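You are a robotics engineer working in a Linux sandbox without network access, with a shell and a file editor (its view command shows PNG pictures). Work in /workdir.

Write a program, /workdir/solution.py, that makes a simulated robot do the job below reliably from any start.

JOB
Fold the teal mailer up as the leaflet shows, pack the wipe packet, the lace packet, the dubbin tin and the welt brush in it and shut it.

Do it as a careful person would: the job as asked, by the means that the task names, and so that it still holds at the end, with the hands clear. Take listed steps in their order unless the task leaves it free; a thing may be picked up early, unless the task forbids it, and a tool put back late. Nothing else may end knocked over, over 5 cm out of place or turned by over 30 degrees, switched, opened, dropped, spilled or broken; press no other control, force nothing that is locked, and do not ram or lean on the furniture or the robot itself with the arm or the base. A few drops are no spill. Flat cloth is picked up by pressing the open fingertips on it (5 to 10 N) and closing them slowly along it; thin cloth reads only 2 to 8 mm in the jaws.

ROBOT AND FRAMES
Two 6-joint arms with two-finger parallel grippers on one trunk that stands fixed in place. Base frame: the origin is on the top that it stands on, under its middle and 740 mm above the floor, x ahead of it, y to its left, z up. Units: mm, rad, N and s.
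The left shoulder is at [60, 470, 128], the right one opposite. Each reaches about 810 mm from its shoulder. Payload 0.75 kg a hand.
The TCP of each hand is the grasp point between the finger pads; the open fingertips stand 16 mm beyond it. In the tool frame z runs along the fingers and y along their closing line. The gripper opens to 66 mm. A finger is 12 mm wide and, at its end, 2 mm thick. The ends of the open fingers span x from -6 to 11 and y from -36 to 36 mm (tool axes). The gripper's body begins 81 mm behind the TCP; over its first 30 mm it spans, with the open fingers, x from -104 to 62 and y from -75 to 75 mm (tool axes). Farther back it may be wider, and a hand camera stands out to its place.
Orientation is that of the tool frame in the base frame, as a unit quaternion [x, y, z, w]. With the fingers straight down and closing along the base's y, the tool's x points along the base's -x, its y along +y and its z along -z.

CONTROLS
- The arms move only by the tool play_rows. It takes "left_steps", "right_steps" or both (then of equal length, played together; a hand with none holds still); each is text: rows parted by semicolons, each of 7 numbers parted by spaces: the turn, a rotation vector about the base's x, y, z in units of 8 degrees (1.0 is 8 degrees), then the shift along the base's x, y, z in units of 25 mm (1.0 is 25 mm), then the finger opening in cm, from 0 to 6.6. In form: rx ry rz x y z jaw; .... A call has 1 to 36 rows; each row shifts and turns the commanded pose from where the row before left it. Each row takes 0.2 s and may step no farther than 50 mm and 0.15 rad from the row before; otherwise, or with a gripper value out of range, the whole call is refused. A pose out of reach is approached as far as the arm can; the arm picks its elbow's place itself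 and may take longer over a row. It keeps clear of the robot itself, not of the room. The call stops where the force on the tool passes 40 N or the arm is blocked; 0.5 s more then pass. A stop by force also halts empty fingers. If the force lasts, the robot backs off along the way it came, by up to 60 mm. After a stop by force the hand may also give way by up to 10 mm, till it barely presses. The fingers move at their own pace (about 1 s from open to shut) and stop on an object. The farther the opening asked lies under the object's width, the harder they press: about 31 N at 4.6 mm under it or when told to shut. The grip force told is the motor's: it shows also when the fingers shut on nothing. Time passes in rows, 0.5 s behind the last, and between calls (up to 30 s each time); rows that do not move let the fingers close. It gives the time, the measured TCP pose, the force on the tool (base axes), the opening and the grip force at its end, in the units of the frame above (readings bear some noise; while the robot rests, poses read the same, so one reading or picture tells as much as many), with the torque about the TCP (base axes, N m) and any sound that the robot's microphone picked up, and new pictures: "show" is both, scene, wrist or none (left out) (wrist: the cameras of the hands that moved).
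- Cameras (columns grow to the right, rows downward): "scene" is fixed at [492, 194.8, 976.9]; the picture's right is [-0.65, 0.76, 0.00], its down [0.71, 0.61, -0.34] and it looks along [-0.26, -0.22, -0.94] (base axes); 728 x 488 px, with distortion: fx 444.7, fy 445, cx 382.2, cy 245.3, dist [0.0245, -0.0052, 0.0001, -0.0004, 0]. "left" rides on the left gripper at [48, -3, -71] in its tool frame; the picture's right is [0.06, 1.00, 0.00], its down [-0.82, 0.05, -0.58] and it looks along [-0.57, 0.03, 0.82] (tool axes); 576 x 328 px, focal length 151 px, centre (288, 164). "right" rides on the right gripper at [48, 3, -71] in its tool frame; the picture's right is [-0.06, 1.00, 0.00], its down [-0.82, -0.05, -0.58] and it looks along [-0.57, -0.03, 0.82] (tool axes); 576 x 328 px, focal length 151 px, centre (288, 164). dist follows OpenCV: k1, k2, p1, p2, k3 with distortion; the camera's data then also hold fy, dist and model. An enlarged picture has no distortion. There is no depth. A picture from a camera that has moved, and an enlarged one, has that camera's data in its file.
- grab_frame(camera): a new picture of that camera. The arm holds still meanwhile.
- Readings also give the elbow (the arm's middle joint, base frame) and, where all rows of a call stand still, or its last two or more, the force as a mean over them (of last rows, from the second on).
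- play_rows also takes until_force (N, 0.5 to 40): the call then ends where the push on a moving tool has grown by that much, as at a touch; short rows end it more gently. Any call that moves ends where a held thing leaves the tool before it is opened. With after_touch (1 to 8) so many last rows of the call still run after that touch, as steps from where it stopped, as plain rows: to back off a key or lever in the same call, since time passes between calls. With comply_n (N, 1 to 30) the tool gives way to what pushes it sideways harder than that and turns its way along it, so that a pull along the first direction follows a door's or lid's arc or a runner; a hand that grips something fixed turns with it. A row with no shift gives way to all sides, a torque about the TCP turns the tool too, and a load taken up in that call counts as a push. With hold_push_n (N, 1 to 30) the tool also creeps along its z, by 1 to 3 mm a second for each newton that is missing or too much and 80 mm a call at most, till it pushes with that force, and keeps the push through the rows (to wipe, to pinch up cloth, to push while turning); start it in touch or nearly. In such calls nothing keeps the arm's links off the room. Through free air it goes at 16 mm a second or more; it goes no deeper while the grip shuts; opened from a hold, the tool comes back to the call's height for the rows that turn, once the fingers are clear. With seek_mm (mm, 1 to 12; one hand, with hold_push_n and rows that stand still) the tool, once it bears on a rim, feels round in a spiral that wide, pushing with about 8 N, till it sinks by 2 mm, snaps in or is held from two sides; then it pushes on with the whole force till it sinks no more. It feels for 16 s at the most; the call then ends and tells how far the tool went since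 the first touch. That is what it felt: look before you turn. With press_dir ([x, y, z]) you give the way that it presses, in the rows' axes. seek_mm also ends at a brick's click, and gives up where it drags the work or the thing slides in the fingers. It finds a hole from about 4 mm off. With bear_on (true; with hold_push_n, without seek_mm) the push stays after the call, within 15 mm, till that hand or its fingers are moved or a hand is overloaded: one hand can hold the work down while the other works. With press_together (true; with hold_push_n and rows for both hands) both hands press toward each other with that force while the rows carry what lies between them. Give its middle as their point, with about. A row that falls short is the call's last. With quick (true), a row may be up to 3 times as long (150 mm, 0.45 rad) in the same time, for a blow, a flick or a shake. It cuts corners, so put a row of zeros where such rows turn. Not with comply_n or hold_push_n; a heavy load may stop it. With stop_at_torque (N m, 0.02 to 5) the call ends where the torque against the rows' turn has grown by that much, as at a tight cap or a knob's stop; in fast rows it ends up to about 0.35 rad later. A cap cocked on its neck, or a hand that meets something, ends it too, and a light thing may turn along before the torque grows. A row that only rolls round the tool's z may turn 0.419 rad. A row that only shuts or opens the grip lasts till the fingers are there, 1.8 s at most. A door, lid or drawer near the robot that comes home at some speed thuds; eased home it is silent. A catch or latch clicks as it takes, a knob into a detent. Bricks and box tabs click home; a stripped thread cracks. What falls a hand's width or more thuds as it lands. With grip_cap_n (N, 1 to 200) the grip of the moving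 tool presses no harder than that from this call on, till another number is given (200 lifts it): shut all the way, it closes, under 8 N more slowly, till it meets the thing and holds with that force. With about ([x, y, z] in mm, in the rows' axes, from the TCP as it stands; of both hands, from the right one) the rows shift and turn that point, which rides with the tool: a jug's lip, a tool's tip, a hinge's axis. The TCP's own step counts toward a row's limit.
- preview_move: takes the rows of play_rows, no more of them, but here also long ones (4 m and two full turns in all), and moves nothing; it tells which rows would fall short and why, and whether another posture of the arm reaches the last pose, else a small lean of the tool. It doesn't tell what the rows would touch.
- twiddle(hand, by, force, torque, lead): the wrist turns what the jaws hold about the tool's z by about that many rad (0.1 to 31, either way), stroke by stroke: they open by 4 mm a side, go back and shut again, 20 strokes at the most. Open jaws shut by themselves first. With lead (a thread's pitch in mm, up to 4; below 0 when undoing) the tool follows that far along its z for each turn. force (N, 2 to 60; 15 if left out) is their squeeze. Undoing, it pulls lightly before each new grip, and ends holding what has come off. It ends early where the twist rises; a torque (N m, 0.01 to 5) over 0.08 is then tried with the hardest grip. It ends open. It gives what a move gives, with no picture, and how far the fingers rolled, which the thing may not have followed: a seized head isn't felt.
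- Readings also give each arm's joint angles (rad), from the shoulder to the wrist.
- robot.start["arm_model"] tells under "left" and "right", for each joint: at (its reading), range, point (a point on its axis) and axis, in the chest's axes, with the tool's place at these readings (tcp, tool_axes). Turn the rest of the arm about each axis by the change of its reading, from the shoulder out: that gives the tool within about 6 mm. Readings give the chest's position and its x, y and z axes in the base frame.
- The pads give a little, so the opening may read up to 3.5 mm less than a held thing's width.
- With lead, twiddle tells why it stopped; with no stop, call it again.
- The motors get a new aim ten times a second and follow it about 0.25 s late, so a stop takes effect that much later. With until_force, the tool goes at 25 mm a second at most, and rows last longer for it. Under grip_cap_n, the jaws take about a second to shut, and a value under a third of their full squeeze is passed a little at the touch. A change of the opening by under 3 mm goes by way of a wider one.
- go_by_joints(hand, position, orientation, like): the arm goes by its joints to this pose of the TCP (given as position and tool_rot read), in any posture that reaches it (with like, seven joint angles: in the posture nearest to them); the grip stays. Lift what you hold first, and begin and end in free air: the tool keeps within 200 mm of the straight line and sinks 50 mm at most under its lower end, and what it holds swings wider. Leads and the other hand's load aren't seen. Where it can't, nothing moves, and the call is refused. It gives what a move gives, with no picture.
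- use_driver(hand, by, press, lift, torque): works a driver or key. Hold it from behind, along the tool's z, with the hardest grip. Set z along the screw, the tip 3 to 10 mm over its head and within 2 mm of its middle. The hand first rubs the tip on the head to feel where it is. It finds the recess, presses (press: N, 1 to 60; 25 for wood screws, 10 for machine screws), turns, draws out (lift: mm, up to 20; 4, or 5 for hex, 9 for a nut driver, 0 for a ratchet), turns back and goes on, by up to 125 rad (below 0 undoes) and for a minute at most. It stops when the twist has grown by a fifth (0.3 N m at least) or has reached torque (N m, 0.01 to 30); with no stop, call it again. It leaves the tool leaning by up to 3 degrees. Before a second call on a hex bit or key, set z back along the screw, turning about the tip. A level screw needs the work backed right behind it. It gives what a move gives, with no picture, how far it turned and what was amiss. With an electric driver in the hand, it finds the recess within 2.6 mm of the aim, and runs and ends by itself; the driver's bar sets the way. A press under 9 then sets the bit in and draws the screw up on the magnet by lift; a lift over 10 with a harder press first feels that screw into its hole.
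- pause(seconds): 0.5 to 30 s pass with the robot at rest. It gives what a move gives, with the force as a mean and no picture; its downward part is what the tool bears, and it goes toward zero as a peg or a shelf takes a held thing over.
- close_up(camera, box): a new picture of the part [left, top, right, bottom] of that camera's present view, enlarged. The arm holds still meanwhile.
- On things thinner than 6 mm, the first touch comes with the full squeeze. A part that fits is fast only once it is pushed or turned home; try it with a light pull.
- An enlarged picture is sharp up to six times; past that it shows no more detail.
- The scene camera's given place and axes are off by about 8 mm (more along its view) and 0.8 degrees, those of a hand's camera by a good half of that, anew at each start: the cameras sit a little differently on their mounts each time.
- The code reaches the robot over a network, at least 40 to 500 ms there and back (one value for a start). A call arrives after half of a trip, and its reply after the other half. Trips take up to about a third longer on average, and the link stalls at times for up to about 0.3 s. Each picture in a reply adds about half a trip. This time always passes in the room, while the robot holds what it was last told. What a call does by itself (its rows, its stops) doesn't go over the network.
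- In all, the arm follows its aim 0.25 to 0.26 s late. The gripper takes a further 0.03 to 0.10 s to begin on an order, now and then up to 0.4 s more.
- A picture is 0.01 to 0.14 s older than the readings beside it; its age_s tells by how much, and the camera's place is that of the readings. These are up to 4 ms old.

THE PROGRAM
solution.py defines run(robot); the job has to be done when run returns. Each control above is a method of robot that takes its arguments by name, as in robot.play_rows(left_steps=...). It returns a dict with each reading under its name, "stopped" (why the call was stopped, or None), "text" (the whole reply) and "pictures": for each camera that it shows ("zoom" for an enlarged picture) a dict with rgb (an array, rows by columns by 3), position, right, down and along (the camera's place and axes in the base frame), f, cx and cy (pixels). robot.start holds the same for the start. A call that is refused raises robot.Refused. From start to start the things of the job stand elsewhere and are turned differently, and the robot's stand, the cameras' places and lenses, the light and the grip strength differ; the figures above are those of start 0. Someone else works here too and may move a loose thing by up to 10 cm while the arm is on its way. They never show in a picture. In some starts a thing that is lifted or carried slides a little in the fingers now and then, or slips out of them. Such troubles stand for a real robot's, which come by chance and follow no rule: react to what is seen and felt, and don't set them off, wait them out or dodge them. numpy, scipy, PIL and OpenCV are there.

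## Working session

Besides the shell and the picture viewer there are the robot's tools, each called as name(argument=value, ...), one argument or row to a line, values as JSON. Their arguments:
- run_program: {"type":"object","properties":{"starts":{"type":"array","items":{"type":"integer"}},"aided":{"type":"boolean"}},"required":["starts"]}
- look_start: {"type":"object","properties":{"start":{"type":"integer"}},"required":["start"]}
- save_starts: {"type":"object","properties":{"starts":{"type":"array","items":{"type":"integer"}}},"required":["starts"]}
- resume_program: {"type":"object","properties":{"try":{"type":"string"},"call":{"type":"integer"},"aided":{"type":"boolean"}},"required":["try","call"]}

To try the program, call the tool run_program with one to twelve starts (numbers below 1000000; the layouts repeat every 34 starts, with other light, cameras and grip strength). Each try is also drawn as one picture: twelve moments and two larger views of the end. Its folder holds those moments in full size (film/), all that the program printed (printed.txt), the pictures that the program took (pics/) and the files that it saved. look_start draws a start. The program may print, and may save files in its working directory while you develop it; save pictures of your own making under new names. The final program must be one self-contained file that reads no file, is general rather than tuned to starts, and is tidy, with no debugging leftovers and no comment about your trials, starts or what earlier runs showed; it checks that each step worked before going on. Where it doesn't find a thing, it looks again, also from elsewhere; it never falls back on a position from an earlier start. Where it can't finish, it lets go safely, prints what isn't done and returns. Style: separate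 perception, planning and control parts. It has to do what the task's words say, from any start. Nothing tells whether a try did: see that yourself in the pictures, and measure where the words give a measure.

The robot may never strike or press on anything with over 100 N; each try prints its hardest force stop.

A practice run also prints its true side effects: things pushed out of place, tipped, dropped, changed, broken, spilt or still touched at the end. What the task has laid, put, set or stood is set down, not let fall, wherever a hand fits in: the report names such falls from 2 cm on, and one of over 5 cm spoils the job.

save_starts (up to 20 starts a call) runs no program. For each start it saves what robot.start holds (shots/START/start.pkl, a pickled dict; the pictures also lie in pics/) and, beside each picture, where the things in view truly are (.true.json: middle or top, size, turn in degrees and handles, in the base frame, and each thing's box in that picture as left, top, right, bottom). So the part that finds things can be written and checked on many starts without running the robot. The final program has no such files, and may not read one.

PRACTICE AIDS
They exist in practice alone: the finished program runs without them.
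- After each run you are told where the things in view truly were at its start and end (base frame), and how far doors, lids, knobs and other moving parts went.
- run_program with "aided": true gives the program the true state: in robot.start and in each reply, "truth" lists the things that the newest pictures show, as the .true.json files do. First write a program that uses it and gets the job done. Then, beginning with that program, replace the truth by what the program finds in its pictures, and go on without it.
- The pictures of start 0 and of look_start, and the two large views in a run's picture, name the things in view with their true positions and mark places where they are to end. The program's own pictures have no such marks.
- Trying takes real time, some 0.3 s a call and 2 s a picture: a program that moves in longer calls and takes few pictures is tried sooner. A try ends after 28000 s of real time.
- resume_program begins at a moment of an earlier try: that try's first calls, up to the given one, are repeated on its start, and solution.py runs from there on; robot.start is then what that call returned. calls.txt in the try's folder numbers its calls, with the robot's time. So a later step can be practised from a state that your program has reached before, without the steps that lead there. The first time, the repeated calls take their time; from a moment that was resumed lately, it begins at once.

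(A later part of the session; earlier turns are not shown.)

```bash
cd /workdir; cat src/6_planning.py src/7_lookout.py
```

```text
# ======================================================================================
# Planning: where the hands go
#
# Ways are written in the mailer's frame for the left hand; placed() mirrors them for the right.
# A crease springs back to about 0.57 * (its largest angle - 12 degrees), so all are bent too far.
# ======================================================================================

FOLDING_PLACE = planar(220, 0, 0)  # both hands reach all panels
RAISING_PLACE = planar(336, 0, -0.04)  # the lid, which lay under the robot's mast, rises clear of it
ROLLING_PLACE = planar(230, 0, 0)
SHUTTING_PLACE = planar(172, 0, 0)  # the wrists can bend far enough to pinch the wings


def at(tip, z, y, jaw=0.0, finger=0, close=None, **more):
    """The way that puts the fingertips at `tip`, or with finger = +-1 one of them; the jaws may then `close` further."""
    offset = finger * (jaw / 2 + 1)
    return Way(tool_at(tip, z, np.asarray(y, float), offset), jaw if close is None else close, finger=offset, **more)


def placed(way, side, place):
    mirror = np.diag([1.0, side, 1, 1])
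    T = None if way.pose is None else place @ mirror @ way.pose @ mirror
    return replace(way, pose=T, push=(place @ mirror)[:3, :3] @ way.push, finger=way.finger * side)


def slant(heading, dip):
    """Tool z and y for fingers that dip below the level: inward from the side at heading 0, from the front at 90."""
    level = np.array([-sind(heading), -cosd(heading), 0])
    return level * cosd(dip) - UP * sind(dip), -level * sind(dip) - UP * cosd(dip)


def vantage():
    """Clear of the mailer, which the hand's camera sees from there."""
    return at((20, 250, 190), (-0.1, -0.45, -1), EY, 66, swing=True)


def outlook(x, y):
    """High over a place on the table, for both hands."""
    return {side: [placed(at((x, y, 200), -UP, EY, 66, swing=True), side, np.eye(4))] for side in SIDES}


def calibration_ways(place):
    """Varied poses from which each hand's camera sees the flat blank."""
    middle = pose([np.clip(place[0, 3], 220, 300), place[1, 3] / 2, 110])
    for x, y, forward, inward, roll in (
        (0, 150, 0, 0.3, -40), (50, 150, -0.7, 0.3, 0), (-60, 130, -0.3, 0.6, -100), (-20, 170, -0.9, 0.9, -130),
        (40, 130, 0.1, 0.2, 60), (0, 170, -0.2, 1.0, 110), (-90, 140, 0, 0.4, -10), (70, 140, 0.5, 0.3, -70),
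    ):
        T = tool_at([x, y, 0], [forward, -inward, -1], EY) @ planar(0, 0, np.radians(roll))
        yield {side: placed(Way(T, 66, swing=True), side, middle) for side in SIDES}


def pinning(X, Y, lean, force, y=-EX, jaw=50):
    """Set both fingertips on the flat card and press it to the table."""

    def above(height, **more):
        return at((X, Y, height), (*lean, -1), y, jaw, **more)

    return [above(110, swing=True), above(15), above(5, speed=25), above(5, push=-force * UP, rows=3)]


def nip_back_ear(angle, height=0, force=0, shut=False, **more):
    """One fingertip on the back ear's crease, the other at its edge, tilted about the first by `angle`."""
    span = 61.4
    width = span - (3 + angle / 20 if angle else 0)
    along, into = EY * cosd(angle - 2.15) + UP * sind(angle - 2.15), EY * sind(angle - 2.15) - UP * cosd(angle - 2.15)
    close = 46 if shut else 66 if angle else span
    return at((-86, EAR - 4.5 + (span - width) / 2, CARD + height), into, along, width, -1, close, push=-force * UP, **more)


def behind_back_ear(angle, radius, force=0, **more):
    point, normal = outside("back ear+", {"back ear+": angle}, -86, EAR + radius)
    return at(point + 2 * normal, *slant(25, np.interp(angle, [60, 160], [45, 75])), 22, 1, push=-force * normal, **more)


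def back_ear_sweep():
    over = [behind_back_ear(a, np.interp(a, [20, 60], [46, 42]), 1.5) for a in np.linspace(18, 172, 12)]
    flat = behind_back_ear(172, 42, 10, rows=2)
    back = [behind_back_ear(*p, speed=80) for p in ((168, 42, 1), (145, 44, 0.5), (120, 52), (105, 66), (100, 100))]
    return over + [flat, flat] + back


def on_back_ear(back, lean, jaw, height=40, **more):
    """Jaws round the folded back ear, `height` from its crease, the fingers leaning forward by `lean` degrees."""
    point, normal = outside("back ear+", {"back": back, "back ear+": 93}, BACK - 32, EAR + height)
    return at(point - normal * CARD / 2, (sind(lean), 0, -cosd(lean)), EY, jaw, **more)


def raising_back_wall(back, jaw=0, height=40, **more):
    """The pinched back ear as a lever: pushed round the crease while the floor is pinned, and then straight down."""
    round_crease = np.array([sind(back + 51), 0, cosd(back + 51)]) * np.interp(back, [0, 12, 60], [0, 6, 4.5])
    push = (round_crease if back <= 62 else np.array([1, 0, -6.0])) * (jaw == 0)
    return on_back_ear(back, 55 - 0.93 * back, jaw, height, push=push, **more)


def behind_front_wall(angle, radius, force=0, jaw=22, **more):
    point, normal = outside("front", {"front": angle}, FRONT + radius, 45)
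    return at(point + normal, *slant(55, np.interp(angle, [60, 160], [42, 48])), jaw, 1, push=-force * normal, **more)


def front_wall_start():
    """Bend the front wall, whose edge lies between the open jaws, just enough for it to stay up a little."""
    up = [behind_front_wall(a, 49, 3.5, 66) for a in (20, 32, 44, 56)]
    return up + [behind_front_wall(*p, jaw=66) for p in ((40, 50, 1), (24, 56), (20, 80), (35, 110))]


def front_wall_sweep():
    over = [behind_front_wall(a, np.interp(a, [20, 50], [50, 46]), np.interp(a, [135, 150], [3.5, 6])) for a in np.linspace(20, 168, 16)]
    flat = behind_front_wall(172, 46, 14, rows=2)
    back = [behind_front_wall(*p, speed=60) for p in ((165, 46, 3), (140, 46, 2), (115, 50, 1), (98, 58), (90, 75), (85, 95))]
    return over + [flat, flat] + back


def on_front_wall(angle, radius, jaw, Y=22, lift=0, **more):
    """Jaws round the raised front wall, their tips `radius` from its crease."""
    tip = (FRONT + radius * cosd(angle), Y + 0.35 * (radius - 42), CARD / 2 + radius * sind(angle) + lift)
    return at(tip, (-cosd(angle), -0.35, -sind(angle)), -EX, jaw, **more)


def front_ear_sweep(front):
    def behind(angle, force=0, lift=0, **more):
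        point, normal = outside("front ear+", {"front": front, "front ear+": angle}, FRONT + 38, EAR + 44)
        return at(point + 6 * normal + lift * UP, -UP - 0.2 * normal, -EX, push=-force * normal, **more)

    over = [behind(a, 1.2, speed=60) for a in np.linspace(-45, 178, 12)]
    flat = behind(178, 3.5, rows=2)
    back = [behind(a, 1.2 * max(0, a - 90) / 90, speed=80) for a in np.linspace(170, 80, 7)]
    return [behind(-65, lift=60, swing=True), behind(-65)] + over + [flat, flat] + back + [behind(80, lift=60)]


def behind_side(outer, top, inner, radius, force=0, dip=44, **more):
    """Shut fingers against the inner wall, `radius` from its crease."""
    point, normal = outside("inner+", {"outer+": outer, "top+": top, "inner+": inner}, 8, INNER + radius)
    z, y = slant(12, dip)
    return at(point + 4 * normal, z, np.cross(z, y), push=-force * normal, **more)


def side_sweep():
    """Stand the side up, then push near its top, which so creases before the inner wall's crease does."""
    return [behind_side(*p) for p in (
        (15, 2, 2, 48, 1.5, 41), (28, 3, 3, 47, 1.5, 35), (42, 3, 3, 44, 1.5, 29), (56, 4, 4, 38, 1.5, 25),
        (70, 4, 4, 28, 1.5, 22), (82, 4, 4, 26, 1.5, 22), (88, 6, 4, 26, 3, 24), (89, 15, 9, 26, 4.5, 30),
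        (89, 30, 10, 26, 4.5, 38), (89, 45, 10, 26, 4.5, 46), (89, 60, 10, 26, 4.5, 54), (89, 75, 10, 26, 4.5, 62),
        (89, 90, 10, 26, 4.5, 68), (89, 90, 10, 26, 4.5, 68), (86, 84, 10, 28, 0, 68), (78, 75, 10, 32, 0, 65),
        (62, 60, 6, 40, 0, 55), (52, 52, 4, 55, 0, 50), (42, 42, 2, 90, 0, 50),
    )]


def rolling_side():
    """Open fingers, one on the outer wall and one on the inner, that roll the side in and end astride it."""

    def inner_wall(outer, top, inner):
        point, normal = outside("inner+", {"outer+": outer, "top+": top, "inner+": inner}, 10, INNER + 44)
        return point + 1.2 * normal, normal

    def raising(outer, top, dip, force=0, **more):
        point, normal = inner_wall(outer, top, 4)
        return at(point, *slant(0, dip), 66, -1, push=-force * normal, **more)

    def astride(top, inner, force, **more):
        point = inner_wall(89, top, inner)[0]
        width = OUTER + 3.5 - point[1]
        drop = np.clip(point[2] - 38, 1, np.sqrt(max(68**2 - width**2, 1)))
        dip = np.degrees(np.arctan2(width, drop))
        return at(point, *slant(0, dip), np.hypot(width, drop) - 2, -1, push=-force * UP, **more)

    ready = [raising(15, 45, 38, swing=True), raising(30, 45, 31)]
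    roll = [raising(outer, 47, dip, force) for outer, dip, force in ((45, 27, 0.5), (60, 27, 1), (75, 29, 1.5), (88, 35, 2))]
    roll += [astride(*p) for p in ((62, 4, 2), (76, 5, 3), (88, 8, 3.5))]
    roll += [astride(*p, rows=2) for p in ((88, 8, 3.5), (90, 20, 3.5), (90, 32, 3.5), (90, 45, 3.5), (88, 60, 2), (84, 76, 0), (80, 88, -2))]
    return ready, roll


def on_side_wall(jaw, height=30, X=10, **more):
    return at((X, EAR, height), -UP, EY, jaw, **more)


def pinching(name, angles, X, Y, heading, jaw, back=0, **more):
    """Jaws round a flap at the blank's point (X, Y), come in from its side edge at `heading`, or `back` mm short of it."""
    T = fold(angles)[INDEX[name]]
    z = T[:3, :3] @ [cosd(heading), -sind(heading), 0]
    return at(put(T, [X, Y, CARD / 2]) - back * z, z, T[:3, 2], jaw, **more)


def on_tuck(angles, tuck, jaw=0, back=0, **more):
    return pinching("tuck", dict(angles, tuck=tuck), TUCK - 24, 63, 50, jaw, back, **more)


def on_wing(angles, wing, lid, jaw=0, back=0, down=0, **more):
    angles = dict(angles, **{"wing+": wing, "lid": lid})
    return pinching("wing+", angles, LID - 76, WING + 33, 39, jaw, back, push=-down * UP, **more)


def backstop():
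    """Set the fingertips on the table behind the back wall, so that the box cannot slide away."""

    def behind(*tip, **more):
        return at(tip, (0.55, -0.8, -1), EX, **more)

    return ([behind(-85, 125, 90, swing=True), behind(-78, 80, 28), behind(-72, 62, 14), behind(-66, 62, 6, speed=40)],
            [behind(-65, 62, 2, speed=20), behind(-65, 62, 2, push=-14 * UP, rows=3)])


def astride_tuck(angles, lid, tuck, back=0, wider=0, **more):
    """One fingertip on the lid and one on the tuck flap, beyond the lid's middle."""
    angles = dict(angles, lid=lid, tuck=tuck)
    on_lid, on_flap = (point + 1.5 * normal for point, normal in (
        outside("lid", angles, TUCK + 22, -50), outside("tuck", angles, TUCK - 30, -50)))
    across = unit(on_flap - on_lid)
    z = unit(np.cross(EY, across) - 0.4 * EY)
    return at(on_lid - back * z, z, across, min(66, np.linalg.norm(on_flap - on_lid) - 2 + wider), -1, **more)


def pressing_lid(angles, lid, dip, force=0, height=0, **more):
    point = outside("lid", dict(angles, lid=lid), TUCK + 22, -50)[0]
    z, y = slant(90, dip)
    return at(point + (1.5 + height) * UP, z - 0.4 * EY, y, 50, -1, push=-force * UP, **more)


# ======================================================================================
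# Planning: the things
# ======================================================================================

# Each thing's place in the box, in the order of packing: two layers, clear of the wings and the tuck flap.
PACKING = {
    "wipe packet": pose([-6, -30, CARD]),
    "lace packet": pose([-6, 30, CARD]),
    "dubbin tin": pose([-6, -30, CARD + 17]),
    "welt brush": pose([-6, 30, CARD + 17]),
}
GRIP = tool_at((0, 0, 4), (-sind(15), 0, -cosd(15)), EY)  # in a thing's frame; it leans away from the open lid
CARRY_HEIGHT = 30


def gap(points, polygon):
    """How far the nearest of some points lies outside a convex polygon."""
    hull = cv2.convexHull(np.float32(polygon)[:, :2])
    return min(-cv2.pointPolygonTest(hull, (float(x), float(y)), True) for x, y, *_ in points)


def working_areas(place):
    """Convex areas that the blank sweeps from where it lies, and in which the hands work low."""
    parts = [[(x, y, 0) for x in xs for y in (-half, half)] for xs, half in (((-61, 61), 226), ((-120, 120), 150), ((-290, -120), 139))]
    way = [blend(place, FOLDING_PLACE, t) for t in np.linspace(0, 1, 5)]
    areas = [np.r_[put(a, part), put(b, part)] for a, b in zip(way, way[1:]) for part in parts]
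    areas += [np.r_[put(FOLDING_PLACE, part), put(RAISING_PLACE, part)] for part in parts]
    hands = [[(x, y, 0) for x in xs for y in (-half, half)] for xs, half in (((-35, 60), 270), ((-210, 150), 215))]
    return areas + [put(FOLDING_PLACE, part) for part in hands]


def room_around(thing, areas):
    corners = thing.outline()
    rim = np.concatenate([np.linspace(a, b, 3, endpoint=False) for a, b in zip(corners, np.roll(corners, 1, 0))])
    return min(gap(rim, area) for area in areas)


def grips(thing, arm, others):
    """The frames in which the hand could take a thing where it lies, the best first."""
    rated = []
    for yaw in np.radians(np.arange(0, 360, 30 if thing.round else 180)):
        place = thing.place @ planar(0, 0, yaw)
        postures = [arm.posture(pose(height * UP) @ place @ GRIP) for height in (0, 110)]
        if all(q is not None and q[4] > 0.3 for q in postures):
            fingers = put(place, [[x, y, 0] for x in (-8, 12) for y in (-42, 42)])
            cramped = max([12 - gap(fingers, other.outline()) for other in others] + [0])
            body = put(place, [130, 0, 0])[:2]
            blocked = max(0, 140 - np.linalg.norm(body - shoulder(arm.side)[:2]), (175 - abs(body[1])) * (body[0] < 160))
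            rated.append((0.3 * cramped + 0.05 * blocked + abs(postures[0][5] - 1), place))
    return [place for _, place in sorted(rated, key=lambda pair: pair[0])]


def parking_place(thing, arm, areas, others):
    """The nearest place out of the way at which the hand can set a thing down and take it again."""
    spots = [planar(x, arm.side * y, yaw) for x in range(0, 301, 20) for y in range(220, 521, 20) for yaw in np.radians([0, -45 * arm.side, 45 * arm.side])]
    for place in sorted(spots, key=lambda place: np.linalg.norm(place[:2, 3] - thing.place[:2, 3])):
        parked = replace(thing, place=place)
        if (gap([shoulder(arm.side)], parked.outline()) > 125
                and room_around(parked, areas) > 25
                and all(room_around(parked, [other.outline()]) > 35 for other in others)
                and all(arm.posture(pose(height * UP) @ place @ GRIP) is not None for height in (0, 110))):
            return place
    raise Trouble(f"there is no room to put the {thing.name} aside")
# ======================================================================================
# Looking: the cameras at work
# ======================================================================================

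BLANK_BOUNDS = np.array([[x, y, 0] for x in (-290, 130) for y in (-230, 230)])
LEAST_AGREEMENT = 0.1
LEAST_LIKENESS = 0.3


class Lookout:
    """Keeps track of the mailer and the things."""

    def __init__(self, rig):
        self.rig = rig
        self.mailer = Mailer()
        self.things = things_to_pack()

    def find_blank(self):
        self.mailer.place = planar(260, 25, 0)
        view = self.rig.view()
        if self.mailer.search(view, 156, 45) < 0.4:
            raise Trouble("the blank is not in sight")
        self.mailer.refine([view], 8, {})

    def calibrate(self):
        """Learn the errors of both arms and of all cameras, and the blank's true place, from views of the blank."""
        rig, place, ahead = self.rig, self.mailer.place, 90
        sightings = []
        for ways in calibration_ways(place):
            ways = {side: [way] for side, way in ways.items() if rig.arm[side].posture(way.pose) is not None}
            if ways:
                rig.move(ways, speed=200)
            for side in ways:
                seen, fit = fit_camera(rig.view(side), place, ahead, [14] * 3 + [0.08] * 3, 30)
                if fit.inliers > 60:
                    spread = fit.covariance + np.diag([0.3] * 3 + [0.002] * 3) ** 2
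                    sightings.append((side, rig.arm[side].q, inverse(place) @ seen, np.linalg.inv(np.linalg.cholesky(spread))))

        def split(x):
            left, right, shift = np.split(x, [len(ERROR_SIGMA), 2 * len(ERROR_SIGMA)])
            return {LEFT: left, RIGHT: right}, place @ planar(*shift)

        def residuals(x):
            errors, blank = split(x)
            gaps = [(weight, inverse(blank @ seen) @ rig.arm[side].camera(q, errors[side]) @ pose([0, 0, ahead]))
                    for side, q, seen, weight in sightings]
            return np.concatenate([weight @ np.r_[gap[:3, 3], rotvec(gap[:3, :3])] for weight, gap in gaps])

        if min(sum(sighting[0] == side for sighting in sightings) for side in SIDES) < 5:
            raise Trouble("the hands' cameras saw too little of the blank")
        sigma = np.r_[ERROR_SIGMA, ERROR_SIGMA, 15, 15, 0.02]
        x = np.zeros(len(sigma))
        for scale in (30, 5, 2.5):
            x, misfit, _ = robust_step(residuals, x, sigma, scale)
        if np.mean(np.abs(misfit) > 3) > 0.1:
            raise Trouble("the views of the blank disagree")
        errors, self.mailer.place = split(x)
        for side, arm in rig.arm.items():
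            arm.errors = errors[side]
            arm.goal = arm.true(arm.aim)

    def calibrate_scene(self):
        rig, place = self.rig, self.mailer.place
        rig.move(outlook(210, 330), speed=200)
        rig.scene_correction = np.eye(4)
        view = rig.view(points=put(place, BLANK_BOUNDS * 1.1))
        told, apparent = view.pose, Mailer(place)
        apparent.search(view, 36, 0)
        apparent.refine([view], 8, {})
        view.pose = place @ inverse(apparent.place) @ told
        seen, fit = fit_camera(view, place, 0, [10, 10, 18] + [0.015] * 3, 8)
        if fit.inliers < 80:
            raise Trouble("the scene camera saw too little of the blank")
        rig.scene_correction = seen @ inverse(told)

    def look(self, *doubts):
        """Bring the mailer's place up to date, and the crease angles in doubt: dicts of the values that they may have."""
        mailer = self.mailer
        corners = np.concatenate([put(mailer.place @ T, np.c_[p.outline, 0 * p.outline[:, 0]]) for T, p in zip(fold(mailer.angles), PANELS.values())])
        bounds = np.r_[corners - 25, corners + 25, put(mailer.place, [[0, 0, 120]])]
        views = [self.rig.view(side, bounds) for side in (None, *SIDES)]
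        names = [name for doubt in doubts for name in doubt]
        sure = ~carried_by(names)
        mailer.refine(views, 18, {}, sure)
        if mailer.agreement(views, sure) < LEAST_AGREEMENT:
            mailer.search(self.rig.view(), 120, 30)
            views = [self.rig.view(side) for side in (None, *SIDES)]
            mailer.refine(views, 12, {}, sure)
        for doubt in doubts:
            mailer.choose(views, doubt)
        mailer.refine(views, 5, {name: 5 for name in PANELS if name in names or abs(mailer.angles[name]) > 20})
        if mailer.agreement(views) < LEAST_AGREEMENT:
            raise Trouble("the mailer does not look as expected")

    def find_things(self, things):
        """Look for those of the things whose place is unknown, from more and more places."""
        for x, y in ((210, 330), (280, 130), (120, 290), (330, 330), (260, 450)):
            if all(thing.place is not None for thing in things):
                return
            self.rig.move(outlook(x, y), speed=200)
            for side in (None, *SIDES):
                missing = [thing for thing in things if thing.place is None]
                view = self.rig.view(side) if missing else None
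                for thing in missing:
                    score, place = spot(thing, view, (-80, -620), (540, 620))
                    if score > LEAST_LIKENESS:
                        thing.place = place
        for thing in things:
            if thing.place is None:
                raise Trouble(f"the {thing.name} is not in sight")

    def sight(self, thing, side, near, within):
        """The thing's place as a hand's camera sees it, up to `within` mm from the place `near`; None if it is not there."""
        middle = near[:3, 3]
        view = self.rig.view(side, middle + np.array([[x, y, 10] for x in (-1, 1) for y in (-1, 1)]) * [within + 50, within + 50, 1])
        score, place = spot(thing, view, middle[:2] - within, middle[:2] + within, middle[2])
        return place if score > LEAST_LIKENESS else None
```

```bash
cd /workdir; head -c 29000 src/8_steps.py
```

```text
# ======================================================================================
# The job's steps
#
# Each step looks first, does what is missing, and raises Trouble unless it then sees its result.
# ======================================================================================


def span(low, high, step):
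    return np.arange(low, high + 0.1, step)


def side_angles(side, outer=span(0, 90, 10), top=span(0, 90, 15), inner=span(0, 90, 18)):
    return {"outer" + SIGN[side]: outer, "top" + SIGN[side]: top, "inner" + SIGN[side]: inner}


def expect(condition, complaint):
    if not condition:
        raise Trouble(complaint)


def is_near(place, goal, distance, degrees):
    return np.linalg.norm(place[:2, 3] - goal[:2, 3]) < distance and abs(yaw_of(inverse(goal) @ place)) < np.radians(degrees)


class Job:
    def __init__(self, robot):
        self.rig = Rig(robot)
        self.lookout = Lookout(self.rig)
        self.mailer, self.look = self.lookout.mailer, self.lookout.look
        self.loose = list(self.lookout.things)
        self.latched = set()

    def angle(self, name, side=None):
        return self.mailer.angles[name + SIGN.get(side, "")]

    # ---- moves that many steps share

    def go(self, sides, ways, settle=False, **options):
        """Move one hand or both along ways in the mailer's frame; `ways` may be a function of the side."""
        sides = np.atleast_1d(sides).tolist()
        plan = {side: ways(side) if callable(ways) else ways for side in sides}
        self.rig.move({side: [placed(way, side, self.mailer.place) for way in plan[side]] for side in sides}, **options)
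        if settle:
            self.rig.settle(sides)

    def shifted(self, side, step, **more):
        """The way to a step from the hand's present goal."""
        here = placed(Way(inverse(self.mailer.place) @ self.rig.arm[side].goal), side, np.eye(4))
        return Way(pose(step) @ here.pose, **more)

    def away(self, sides=SIDES):
        self.go(sides, lambda side: [self.shifted(side, UP * max(1, 120 - put(self.rig.arm[side].goal, TIP)[2]))])
        self.go(sides, [vantage()], speed=200)

    def grasp(self, side, ways, least, most):
        """Go through the ways with open jaws, shut them, and check by their width that they hold something."""
        self.go(side, ways, settle=True)
        self.go(side, [Way(jaw=0)], hold=3, grip_cap_n=200)
        expect(least < self.rig.arm[side].width < most, f"the {HAND[side]} hand closed to {self.rig.arm[side].width} mm")

    def let_go(self, side, jaw):
        self.go(side, [Way(rows=2), Way(jaw=jaw)], hold=3)
        self.go(side, [self.shifted(side, 60 * UP)])

    def take_front_wall(self, side, Y=22):
        self.grasp(side, [on_front_wall(self.angle("front"), 95, 40, Y, swing=True), on_front_wall(self.angle("front"), 42, 40, Y)], 0.3, 6)

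    def take_side_wall(self, side, X=10):
        self.grasp(side, [on_side_wall(36, 105, X, swing=True), on_side_wall(36, 30, X)], 5, 13)

    def carry(self, side, goal):
        """Slide the mailer, held by a wall or an ear, to another place."""
        arm = self.rig.arm[side]
        self.rig.move({side: [Way(goal @ inverse(self.mailer.place) @ arm.goal)]}, speed=70)
        self.mailer.place = goal
        self.rig.settle([side])

    def retreat(self):
        """After trouble: set down what is held, let go, and back both hands out along their fingers."""
        for side, arm in self.rig.arm.items():
            moves = [lambda: self.rig.move({side: [Way(rows=2), Way(jaw=max(arm.jaw, arm.width + 14))]}, hold=3, grip_cap_n=200),
                     lambda: self.rig.move({side: [Way(arm.goal @ pose(-55 * UP))]}, speed=60),
                     lambda: self.away(side)]
            if arm.jaw == 0 and arm.width > 18:
                moves.insert(0, lambda: self.go(side, [self.shifted(side, UP * (4 - arm.tip()[2]))], until_force=8))
            for move in moves:
                try:
                    move()
                except Trouble as trouble:
                    print(f"while backing off: {trouble}")

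    # ---- getting ready

    def survey(self):
        self.lookout.find_blank()
        self.lookout.calibrate()
        self.lookout.calibrate_scene()

    def clear_space(self):
        self.lookout.find_things(self.loose)
        areas = working_areas(self.mailer.place)
        for thing in self.loose:
            if room_around(thing, areas) < 10:
                side = self.pick_up(thing)
                place = parking_place(thing, self.rig.arm[side], areas, self.beside(thing))
                self.convey(side, pose(CARRY_HEIGHT * UP) @ place)
                self.set_down(thing, side, place)

    def centre_blank(self):
        self.away()
        self.look()
        if not is_near(self.mailer.place, FOLDING_PLACE, 10, 3):
            press = pinning(0, 110, (0, -0.35), 8)
            self.go(SIDES, press)
            self.mailer.place = FOLDING_PLACE
            self.go(SIDES, [press[-1], replace(press[-2], rows=8)], speed=50, spin=0.25, hold=2)
            self.away()
            self.look()
            expect(is_near(self.mailer.place, FOLDING_PLACE, 12, 4), "the blank did not slide to its place")

    # ---- folding

    def fold_back_ear(self, side):
        doubt = {"back ear" + SIGN[side]: span(0, 112, 7)}
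        self.look(doubt)
        if self.angle("back ear", side) < 14:
            self.go(side, [nip_back_ear(0, 100, swing=True), nip_back_ear(0, 12), nip_back_ear(0, 5, speed=25)], settle=True)
            self.go(side, [nip_back_ear(0, speed=15), nip_back_ear(0, force=18, rows=2)])
            self.go(side, [nip_back_ear(0, 0, 18, True)], hold=2, grip_cap_n=9)
            self.go(side, [nip_back_ear(angle, 0, 20, True) for angle in span(12.5, 50, 12.5)], spin=0.4)
            self.go(side, [nip_back_ear(50, 1, 0, True, rows=2), nip_back_ear(50, 3), nip_back_ear(50, 4)], hold=2, grip_cap_n=200)
            self.go(side, [nip_back_ear(50, 12), nip_back_ear(25, 70)])
            self.away(side)
            self.look(doubt)
            expect(self.angle("back ear", side) >= 14, "the ear stayed flat")
        if self.angle("back ear", side) < 80:
            self.go(-side, pinning(-25, 25, (0, -0.35), 16), hold=1)
            self.look()
            self.go(side, [behind_back_ear(45, 110, swing=True), behind_back_ear(9, 66)], settle=True)
            self.go(side, [behind_back_ear(11, 46, speed=30)] + back_ear_sweep(), speed=60)
            self.away()
            self.look(doubt)
            expect(self.angle("back ear", side) >= 80, "the ear sprang back")

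    def fold_front_wall(self):
        doubts = [{"front": span(0, 100, 5)}] + [{"front ear" + sign: span(-60, 30, 10)} for sign in SIGN.values()]
        pin = pinning(-20, 22, (0.35, -0.2), 14, EY)
        self.look(*doubts)
        if self.angle("front") < 14:
            ear = on_back_ear(0, 0, 0, 24)
            tilted = hinged(np.array([-290.0, 0, 0]), -EY, np.radians(6)) @ ear.pose
            self.grasp(RIGHT, [on_back_ear(0, 0, 40, 110, swing=True), replace(ear, jaw=40)], 0.3, 6)
            self.go(RIGHT, [Way(pose(4 * UP) @ tilted)], speed=40, settle=True)
            self.go(LEFT, [behind_front_wall(40, 110, jaw=66, swing=True), behind_front_wall(7, 80, jaw=66)], settle=True)
            self.go(LEFT, [behind_front_wall(10, 49, jaw=66, speed=30)])
            self.go(RIGHT, [ear], speed=40)
            self.let_go(RIGHT, 30)
            self.go(RIGHT, pin, hold=1)
            self.go(LEFT, front_wall_start(), speed=40)
            self.away()
            self.look(*doubts)
            expect(self.angle("front") >= 14, "the front wall stayed flat")
        if self.angle("front") < 77:
            self.go(RIGHT, pin, hold=1)
            self.look()
            self.go(LEFT, [behind_front_wall(40, 110, swing=True), behind_front_wall(8, 70)], settle=True)
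            self.go(LEFT, [behind_front_wall(9, 50, speed=30)] + front_wall_sweep(), speed=40)
            self.away()
            self.look(*doubts)
            expect(self.angle("front") >= 77, "the front wall sprang back")

    def fold_front_ear(self, side):
        doubt = {"front ear" + SIGN[side]: span(-60, 110, 10)}
        self.look(doubt)
        if self.angle("front ear", side) < 80:
            self.take_front_wall(-side, 40)
            self.go(-side, [Way(push=-12 * UP, rows=2)])
            self.go(side, front_ear_sweep(self.angle("front")))
            self.let_go(-side, 40)
            self.away()
            self.look(doubt)
            expect(self.angle("front ear", side) >= 80, "the ear sprang back")

    def crease_side(self, side):
        """The other hand tilts the mailer for the fingers to get under the flat side, and then holds it down."""
        self.look(side_angles(side))
        if self.angle("outer", side) > 30 and self.angle("top", side) > 30:
            return
        flat, front = self.angle("outer", side) < 14, self.angle("front")
        if -side in self.latched:
            self.take_side_wall(-side)
            if flat:
                self.go(-side, [Way(pose(2 * UP) @ hinged(-100 * EY, EX, 0.08) @ on_side_wall(0).pose)], speed=40, settle=True)
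        elif flat:
            self.take_front_wall(-side)
            self.go(-side, [on_front_wall(front, 42, 0, lift=30)], speed=60)
        self.go(side, [behind_side(35, 0, 0, 110, swing=True), behind_side(7, 0, 0, 71)], settle=True)
        self.go(side, [behind_side(8, 0, 0, 48, speed=40)])
        if -side in self.latched:
            self.go(-side, [on_side_wall(0), on_side_wall(0, push=-12 * UP, rows=2)], speed=40)
        else:
            if flat:
                self.go(-side, [on_front_wall(front, 42, 0)], speed=60)
                self.let_go(-side, 30)
            self.go(-side, pinning(-30, 46, (0, -0.3), 17, jaw=40), hold=1)
        self.go(side, side_sweep(), speed=50)
        self.let_go(-side, 36)
        self.away()
        self.look(side_angles(side))
        expect(self.angle("outer", side) > 30 and self.angle("top", side) > 30, "the side wall's top is not creased")

    def raise_back_wall(self):
        """Ends with the right hand holding the wall up by its ear."""
        self.look({"back": span(0, 90, 3)})
        if not is_near(self.mailer.place, RAISING_PLACE, 12, 6):
            self.take_front_wall(RIGHT)
            self.carry(RIGHT, RAISING_PLACE)
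            self.let_go(RIGHT, 30)
            self.away()
        self.go(LEFT, pinning(-14, 42, (-0.05, -0.05), 18, EY - EX, 40), hold=1)
        self.look({"back": span(0, 60, 3)})
        start = self.angle("back")
        self.grasp(RIGHT, [raising_back_wall(start, 30, 100, swing=True), raising_back_wall(start, 30)], 0.3, 6)
        self.go(RIGHT, [raising_back_wall(back) for back in np.linspace(start, 62, 9)[1:]], speed=40, grip_cap_n=20)
        self.go(LEFT, [self.shifted(LEFT, 6 * UP, rows=2), self.shifted(LEFT, (15, 15, 40)), self.shifted(LEFT, (25, 45, 125))])
        self.go(LEFT, [vantage()])
        self.go(RIGHT, [raising_back_wall(back) for back in (66, 72, 78)], speed=40)
        self.mailer.angles["back"] = 72
        self.straighten_back_wall()
        self.carry(RIGHT, ROLLING_PLACE)
        self.go(LEFT, [vantage()])
        self.straighten_back_wall()

    def straighten_back_wall(self):
        arm = self.rig.arm[RIGHT]
        for _ in range(4):
            self.look({"back": span(50, 100, 2)})
            short = 87.5 - self.angle("back")
            if abs(short) < 1.5 and arm.push[2] < 0:
                return
            turned = hinged(put(self.mailer.place, BACK * EX), self.mailer.place[:3, 1], np.radians(short)) @ arm.true()
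            self.rig.move({RIGHT: [Way(pose(arm.lag()[2] * UP) @ turned, push=(1, 0, -6), rows=2)]}, speed=30)
        expect(abs(short) < 4, "the back wall does not stand upright")

    def roll_side(self, side):
        """Roll a creased side over the ears and squeeze it until its tabs take; the other hand holds the box."""
        arm = self.rig.arm[side]
        ready, roll = rolling_side()
        self.go(side, ready, settle=True)
        self.go(side, roll, speed=50, grip_cap_n=200)
        for _ in range(4):
            self.go(side, [on_side_wall(22, 20)], speed=40, hold=2)
            self.go(side, [on_side_wall(0, 20)], hold=4)
            if arm.width < 10.5:
                break
        expect(arm.width < 10.5, "the inner wall did not come down")
        self.go(side, [on_side_wall(24, 20), on_side_wall(24, 22, rows=3)])
        self.go(side, [on_side_wall(0, 22)], hold=6, grip_cap_n=7)
        self.go(side, [on_side_wall(0, 19, push=-14 * UP, rows=5)], hold=3)
        self.go(side, [on_side_wall(0, 19, rows=2), on_side_wall(26, 19)], hold=2, grip_cap_n=200)
        self.go(side, [on_side_wall(26, 90)])
        self.let_go(-side, 26)
        self.away()
        self.look(side_angles(side, span(50, 90, 10), span(50, 90, 10), span(40, 100, 15)), {"back": span(40, 94, 3)})
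        expect(self.angle("outer", side) > 80 and self.angle("top", side) + self.angle("inner", side) > 165, "the tabs did not take")
        self.latched.add(side)

    def roll_first_side(self):
        self.raise_back_wall()
        self.roll_side(LEFT)

    def roll_second_side(self):
        self.take_side_wall(LEFT)
        self.go(LEFT, [Way(push=-12 * UP, rows=2)])
        self.look(side_angles(RIGHT))
        self.roll_side(RIGHT)

    def move_box(self):
        self.look()
        if not is_near(self.mailer.place, SHUTTING_PLACE, 5, 3):
            self.take_side_wall(LEFT, 25)
            self.carry(LEFT, SHUTTING_PLACE)
            self.let_go(LEFT, 30)
            self.away()
            self.look()
            expect(is_near(self.mailer.place, SHUTTING_PLACE, 8, 4), "the box is not at its place")

    # ---- packing

    def beside(self, thing):
        return [other for other in self.loose if other is not thing and other.place is not None]

    def pick_up(self, thing):
        """Take a thing from the table and lift it a little; returns the side of the hand that holds it."""
        self.lookout.find_things([thing])
        side = LEFT if thing.place[1, 3] > 0 else RIGHT
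        arm = self.rig.arm[side]

        def over(place, height, jaw=66, **more):
            return Way(pose(height * UP) @ place @ GRIP, jaw, **more)

        for _ in range(3):
            options = grips(thing, arm, self.beside(thing))
            expect(options, f"the {thing.name} is out of reach")
            grip, thing.place = options[0], None
            self.go(side, [self.shifted(side, UP * max(1, 120 - arm.tip()[2]))])
            self.rig.move({side: [over(grip, 110, swing=True), over(grip, 40)]})
            self.rig.settle([side])
            thing.place = self.lookout.sight(thing, side, grip, 110)
            expect(thing.place is not None, f"the {thing.name} is not where it was")
            seen = min(grips(thing, arm, []), key=lambda place: abs(yaw_of(inverse(grip) @ place)), default=None)
            if seen is not None and is_near(seen, grip, 20, 12):
                break
        else:
            raise Trouble(f"the {thing.name} does not keep its place")
        thing.place = None
        opening = min(66, thing.size[1] + 24)
        self.rig.move({side: [over(seen, 24, opening)]})
        self.rig.settle([side])
        self.rig.move({side: [over(seen, 0, opening)]}, speed=50)
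        expect(arm.lag()[2] > -6, f"the fingers came down on the {thing.name}")
        self.rig.move({side: [Way(jaw=0)]}, hold=3, grip_cap_n=200)
        expect(-6 < arm.width - thing.size[1] < 3, f"the fingers missed the {thing.name}")
        self.rig.move({side: [over(seen, CARRY_HEIGHT, 0)]}, speed=80)
        thing.place = seen
        return side

    def convey(self, side, goal):
        """Carry the held thing level to a frame, turning it the way round that the wrist can."""
        arm = self.rig.arm[side]
        start = arm.goal @ inverse(GRIP)
        half_turned = arm.true((arm.aim + arm.reach(goal @ GRIP)) / 2) @ inverse(GRIP)
        middle = pose((start[:3, 3] + goal[:3, 3]) / 2, turn(UP, yaw_of(half_turned)))
        self.rig.move({side: [Way(middle @ GRIP), Way(goal @ GRIP)]})

    def set_down(self, thing, side, place):
        arm = self.rig.arm[side]
        expect(arm.width > thing.size[1] - 6, f"the {thing.name} slipped out")
        self.rig.move({side: [Way(pose(8 * UP) @ place @ GRIP)]}, speed=60)
        self.rig.settle([side], 1.5)
        self.rig.move({side: [Way(pose(-1.5 * UP) @ place @ GRIP, speed=30), Way(jaw=min(66, thing.size[1] + 9))]}, hold=3)
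        self.rig.move({side: [Way(pose(40 * UP) @ place @ GRIP), Way(pose(75 * UP) @ place @ GRIP, 66)]}, speed=80)
        thing.place = self.lookout.sight(thing, side, place, 20)
        expect(thing.place is not None, f"the {thing.name} does not lie where it was put")

    def pack(self, name):
        thing = next(thing for thing in self.loose if thing.name == name)
        self.look()
        side = self.pick_up(thing)
        place = self.mailer.place @ PACKING[name]
        waiting = self.mailer.place @ pose([0, 250 * side, CARRY_HEIGHT])
        self.convey(side, waiting)
        self.rig.move({side: [Way(self.mailer.place @ pose([0, 160 * side, 80]) @ GRIP), Way(pose((80 - place[2, 3]) * UP) @ place @ GRIP)]})
        self.set_down(thing, side, place)
        self.loose.remove(thing)
        self.away(side)

    # ---- shutting

    def lid_angles(self):
        return {"lid": span(0, 105, 3)}, {"tuck": span(0, 100, 10)}, *({"wing" + sign: span(0, 100, 10)} for sign in SIGN.values())

    def crease_tuck(self):
        self.look(*self.lid_angles())
        if self.angle("tuck") < 42:
            self.take_side_wall(LEFT, 30)
            self.go(LEFT, [Way(push=-15 * UP, rows=2)])
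            self.look()
            angles, start = self.mailer.angles, self.angle("tuck")
            self.grasp(RIGHT, [on_tuck(angles, start, 40, 70, swing=True), on_tuck(angles, start, 40)], 0.3, 6)
            self.go(RIGHT, [on_tuck(angles, tuck) for tuck in (*np.linspace(start, 120, 7)[1:], 120, 90, 60)], spin=0.5)
            self.go(RIGHT, [on_tuck(angles, 60, 30)], hold=2)
            self.go(RIGHT, [on_tuck(angles, 60, 30, 60)])
            self.let_go(LEFT, 30)
            self.away()
            self.look(*self.lid_angles())
            expect(self.angle("tuck") >= 42, "the tuck flap sprang back")

    def wings_are_in(self):
        return self.angle("lid") > 35 and min(self.angle("wing", side) for side in SIDES) > 75

    def fold_wings(self):
        """Crease the lid by its flat wings, fold these, and lower the lid until they stand inside the side walls."""
        self.look(*self.lid_angles())
        if self.wings_are_in():
            return
        angles, lid = dict(self.mailer.angles), self.angle("lid")
        self.go(SIDES, lambda side: [on_wing(angles, self.angle("wing", side), lid, 40, back, swing=bool(back)) for back in (70, 0)], settle=True)
        self.go(SIDES, [Way(jaw=0)], hold=4, grip_cap_n=200)
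        expect(all(arm.width > 0.3 for arm in self.rig.arm.values()), "the fingers missed a wing")
        if lid < 30:
            stages = [(0, a, 4) for a in (20, 35, 50, 65, 76, 84, 84)] + [(0, 70, 2), (0, 55, 2), (5, 40, 2), (20, 28, 2), (45, 22, 2)]
            self.go(SIDES, [on_wing(angles, wing, lid, down=down) for wing, lid, down in stages], spin=0.5)
        self.go(SIDES, [on_wing(angles, wing, 20, down=3) for wing in (60, 72, 84, 90, 95)], spin=0.5)
        self.go(SIDES, [on_wing(angles, 95, lid, down=3) for lid in (27, 34, 41, 47)], spin=0.4)
        self.go(SIDES, [on_wing(angles, 90, 47, rows=2), on_wing(angles, 90, 47, 14)], hold=3)
        self.go(SIDES, [on_wing(angles, *p) for p in ((90, 46, 14, 20), (90, 42, 14, 45), (50, 30, 14, 80))])
        self.away()
        self.look(*self.lid_angles())
        expect(self.wings_are_in(), "the wings are not inside")

    def shut_lid(self):
        """Lead the tuck flap in behind the front wall, and press the lid home."""
        self.look(*self.lid_angles())
        angles, lid, tuck = dict(self.mailer.angles), self.angle("lid"), self.angle("tuck")
        approach, press = backstop()
        self.go(LEFT, approach, settle=True)
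        self.go(LEFT, press)
        self.go(RIGHT, [astride_tuck(angles, lid, tuck, 50, swing=True), astride_tuck(angles, lid, tuck, 6)], settle=True)
        stages = ((lid, tuck), (lid + 2, 68), (52, 80), (55, 92), (58, 102), (61, 108), (66, 108), (71, 106), (76, 103), (79, 100))
        self.rig.follow(RIGHT, [placed(astride_tuck(angles, *stage), RIGHT, self.mailer.place) for stage in stages])
        self.go(RIGHT, [astride_tuck(angles, 79, 100, wider=6, push=-3 * UP, rows=4), pressing_lid(angles, 80, 48, 3, speed=50)])
        self.go(RIGHT, [pressing_lid(angles, 88, 70, 4), pressing_lid(angles, 96, 85, 5), pressing_lid(angles, 96, 85, 12, rows=2)], speed=40, hold=2)
        self.go(RIGHT, [pressing_lid(angles, 96, 85, rows=2), pressing_lid(angles, 90, 85, height=60)])
        self.go(LEFT, [self.shifted(LEFT, (-3, 0, 4), rows=2), self.shifted(LEFT, (-12, 20, 20)), self.shifted(LEFT, (-15, 70, 90))])
        self.away()
        self.rig.take(self.rig.robot.pause(seconds=5))
        self.look(*self.lid_angles())
        expect(self.angle("back") + self.angle("lid") > 174, "the lid stands open")

    def steps(self):
        yield "find the blank", self.survey
        yield "make room", self.clear_space
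        yield "slide the blank between the hands", self.centre_blank
        for side in SIDES:
            yield f"fold the {HAND[side]} back ear", partial(self.fold_back_ear, side)
        yield "fold the front wall", self.fold_front_wall
        for side in SIDES:
            yield f"fold the {HAND[side]} front ear", partial(self.fold_front_ear, side)
        yield "crease the left side", partial(self.crease_side, LEFT)
        yield "raise the back wall and roll the left side in", self.roll_first_side
        yield "crease the right side", partial(self.crease_side, RIGHT)
        yield "roll the right side in", self.roll_second_side
        yield "bring the box nearer", self.move_box
        for name in PACKING:
            yield f"pack the {name}", partial(self.pack, name)
        yield "fold the tuck flap", self.crease_tuck
        yield "fold the wings in", self.fold_wings
        yield "shut the lid", self.shut_lid


TRIES = 4


def attempt(job, title, step):
    for _ in range(TRIES):
        try:
            step()
            return True
        except Trouble as trouble:
            print(f"{title}: {trouble}")
            job.retreat()
    return False


def run(robot):
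    job = Job(robot)
    steps = list(job.steps())
    for done, (title, step) in enumerate(steps):
        if not attempt(job, title, step):
            print("Not done:", "; ".join(title for title, _ in steps[done:]))
            return
    print("The mailer is folded, packed and shut.")
```

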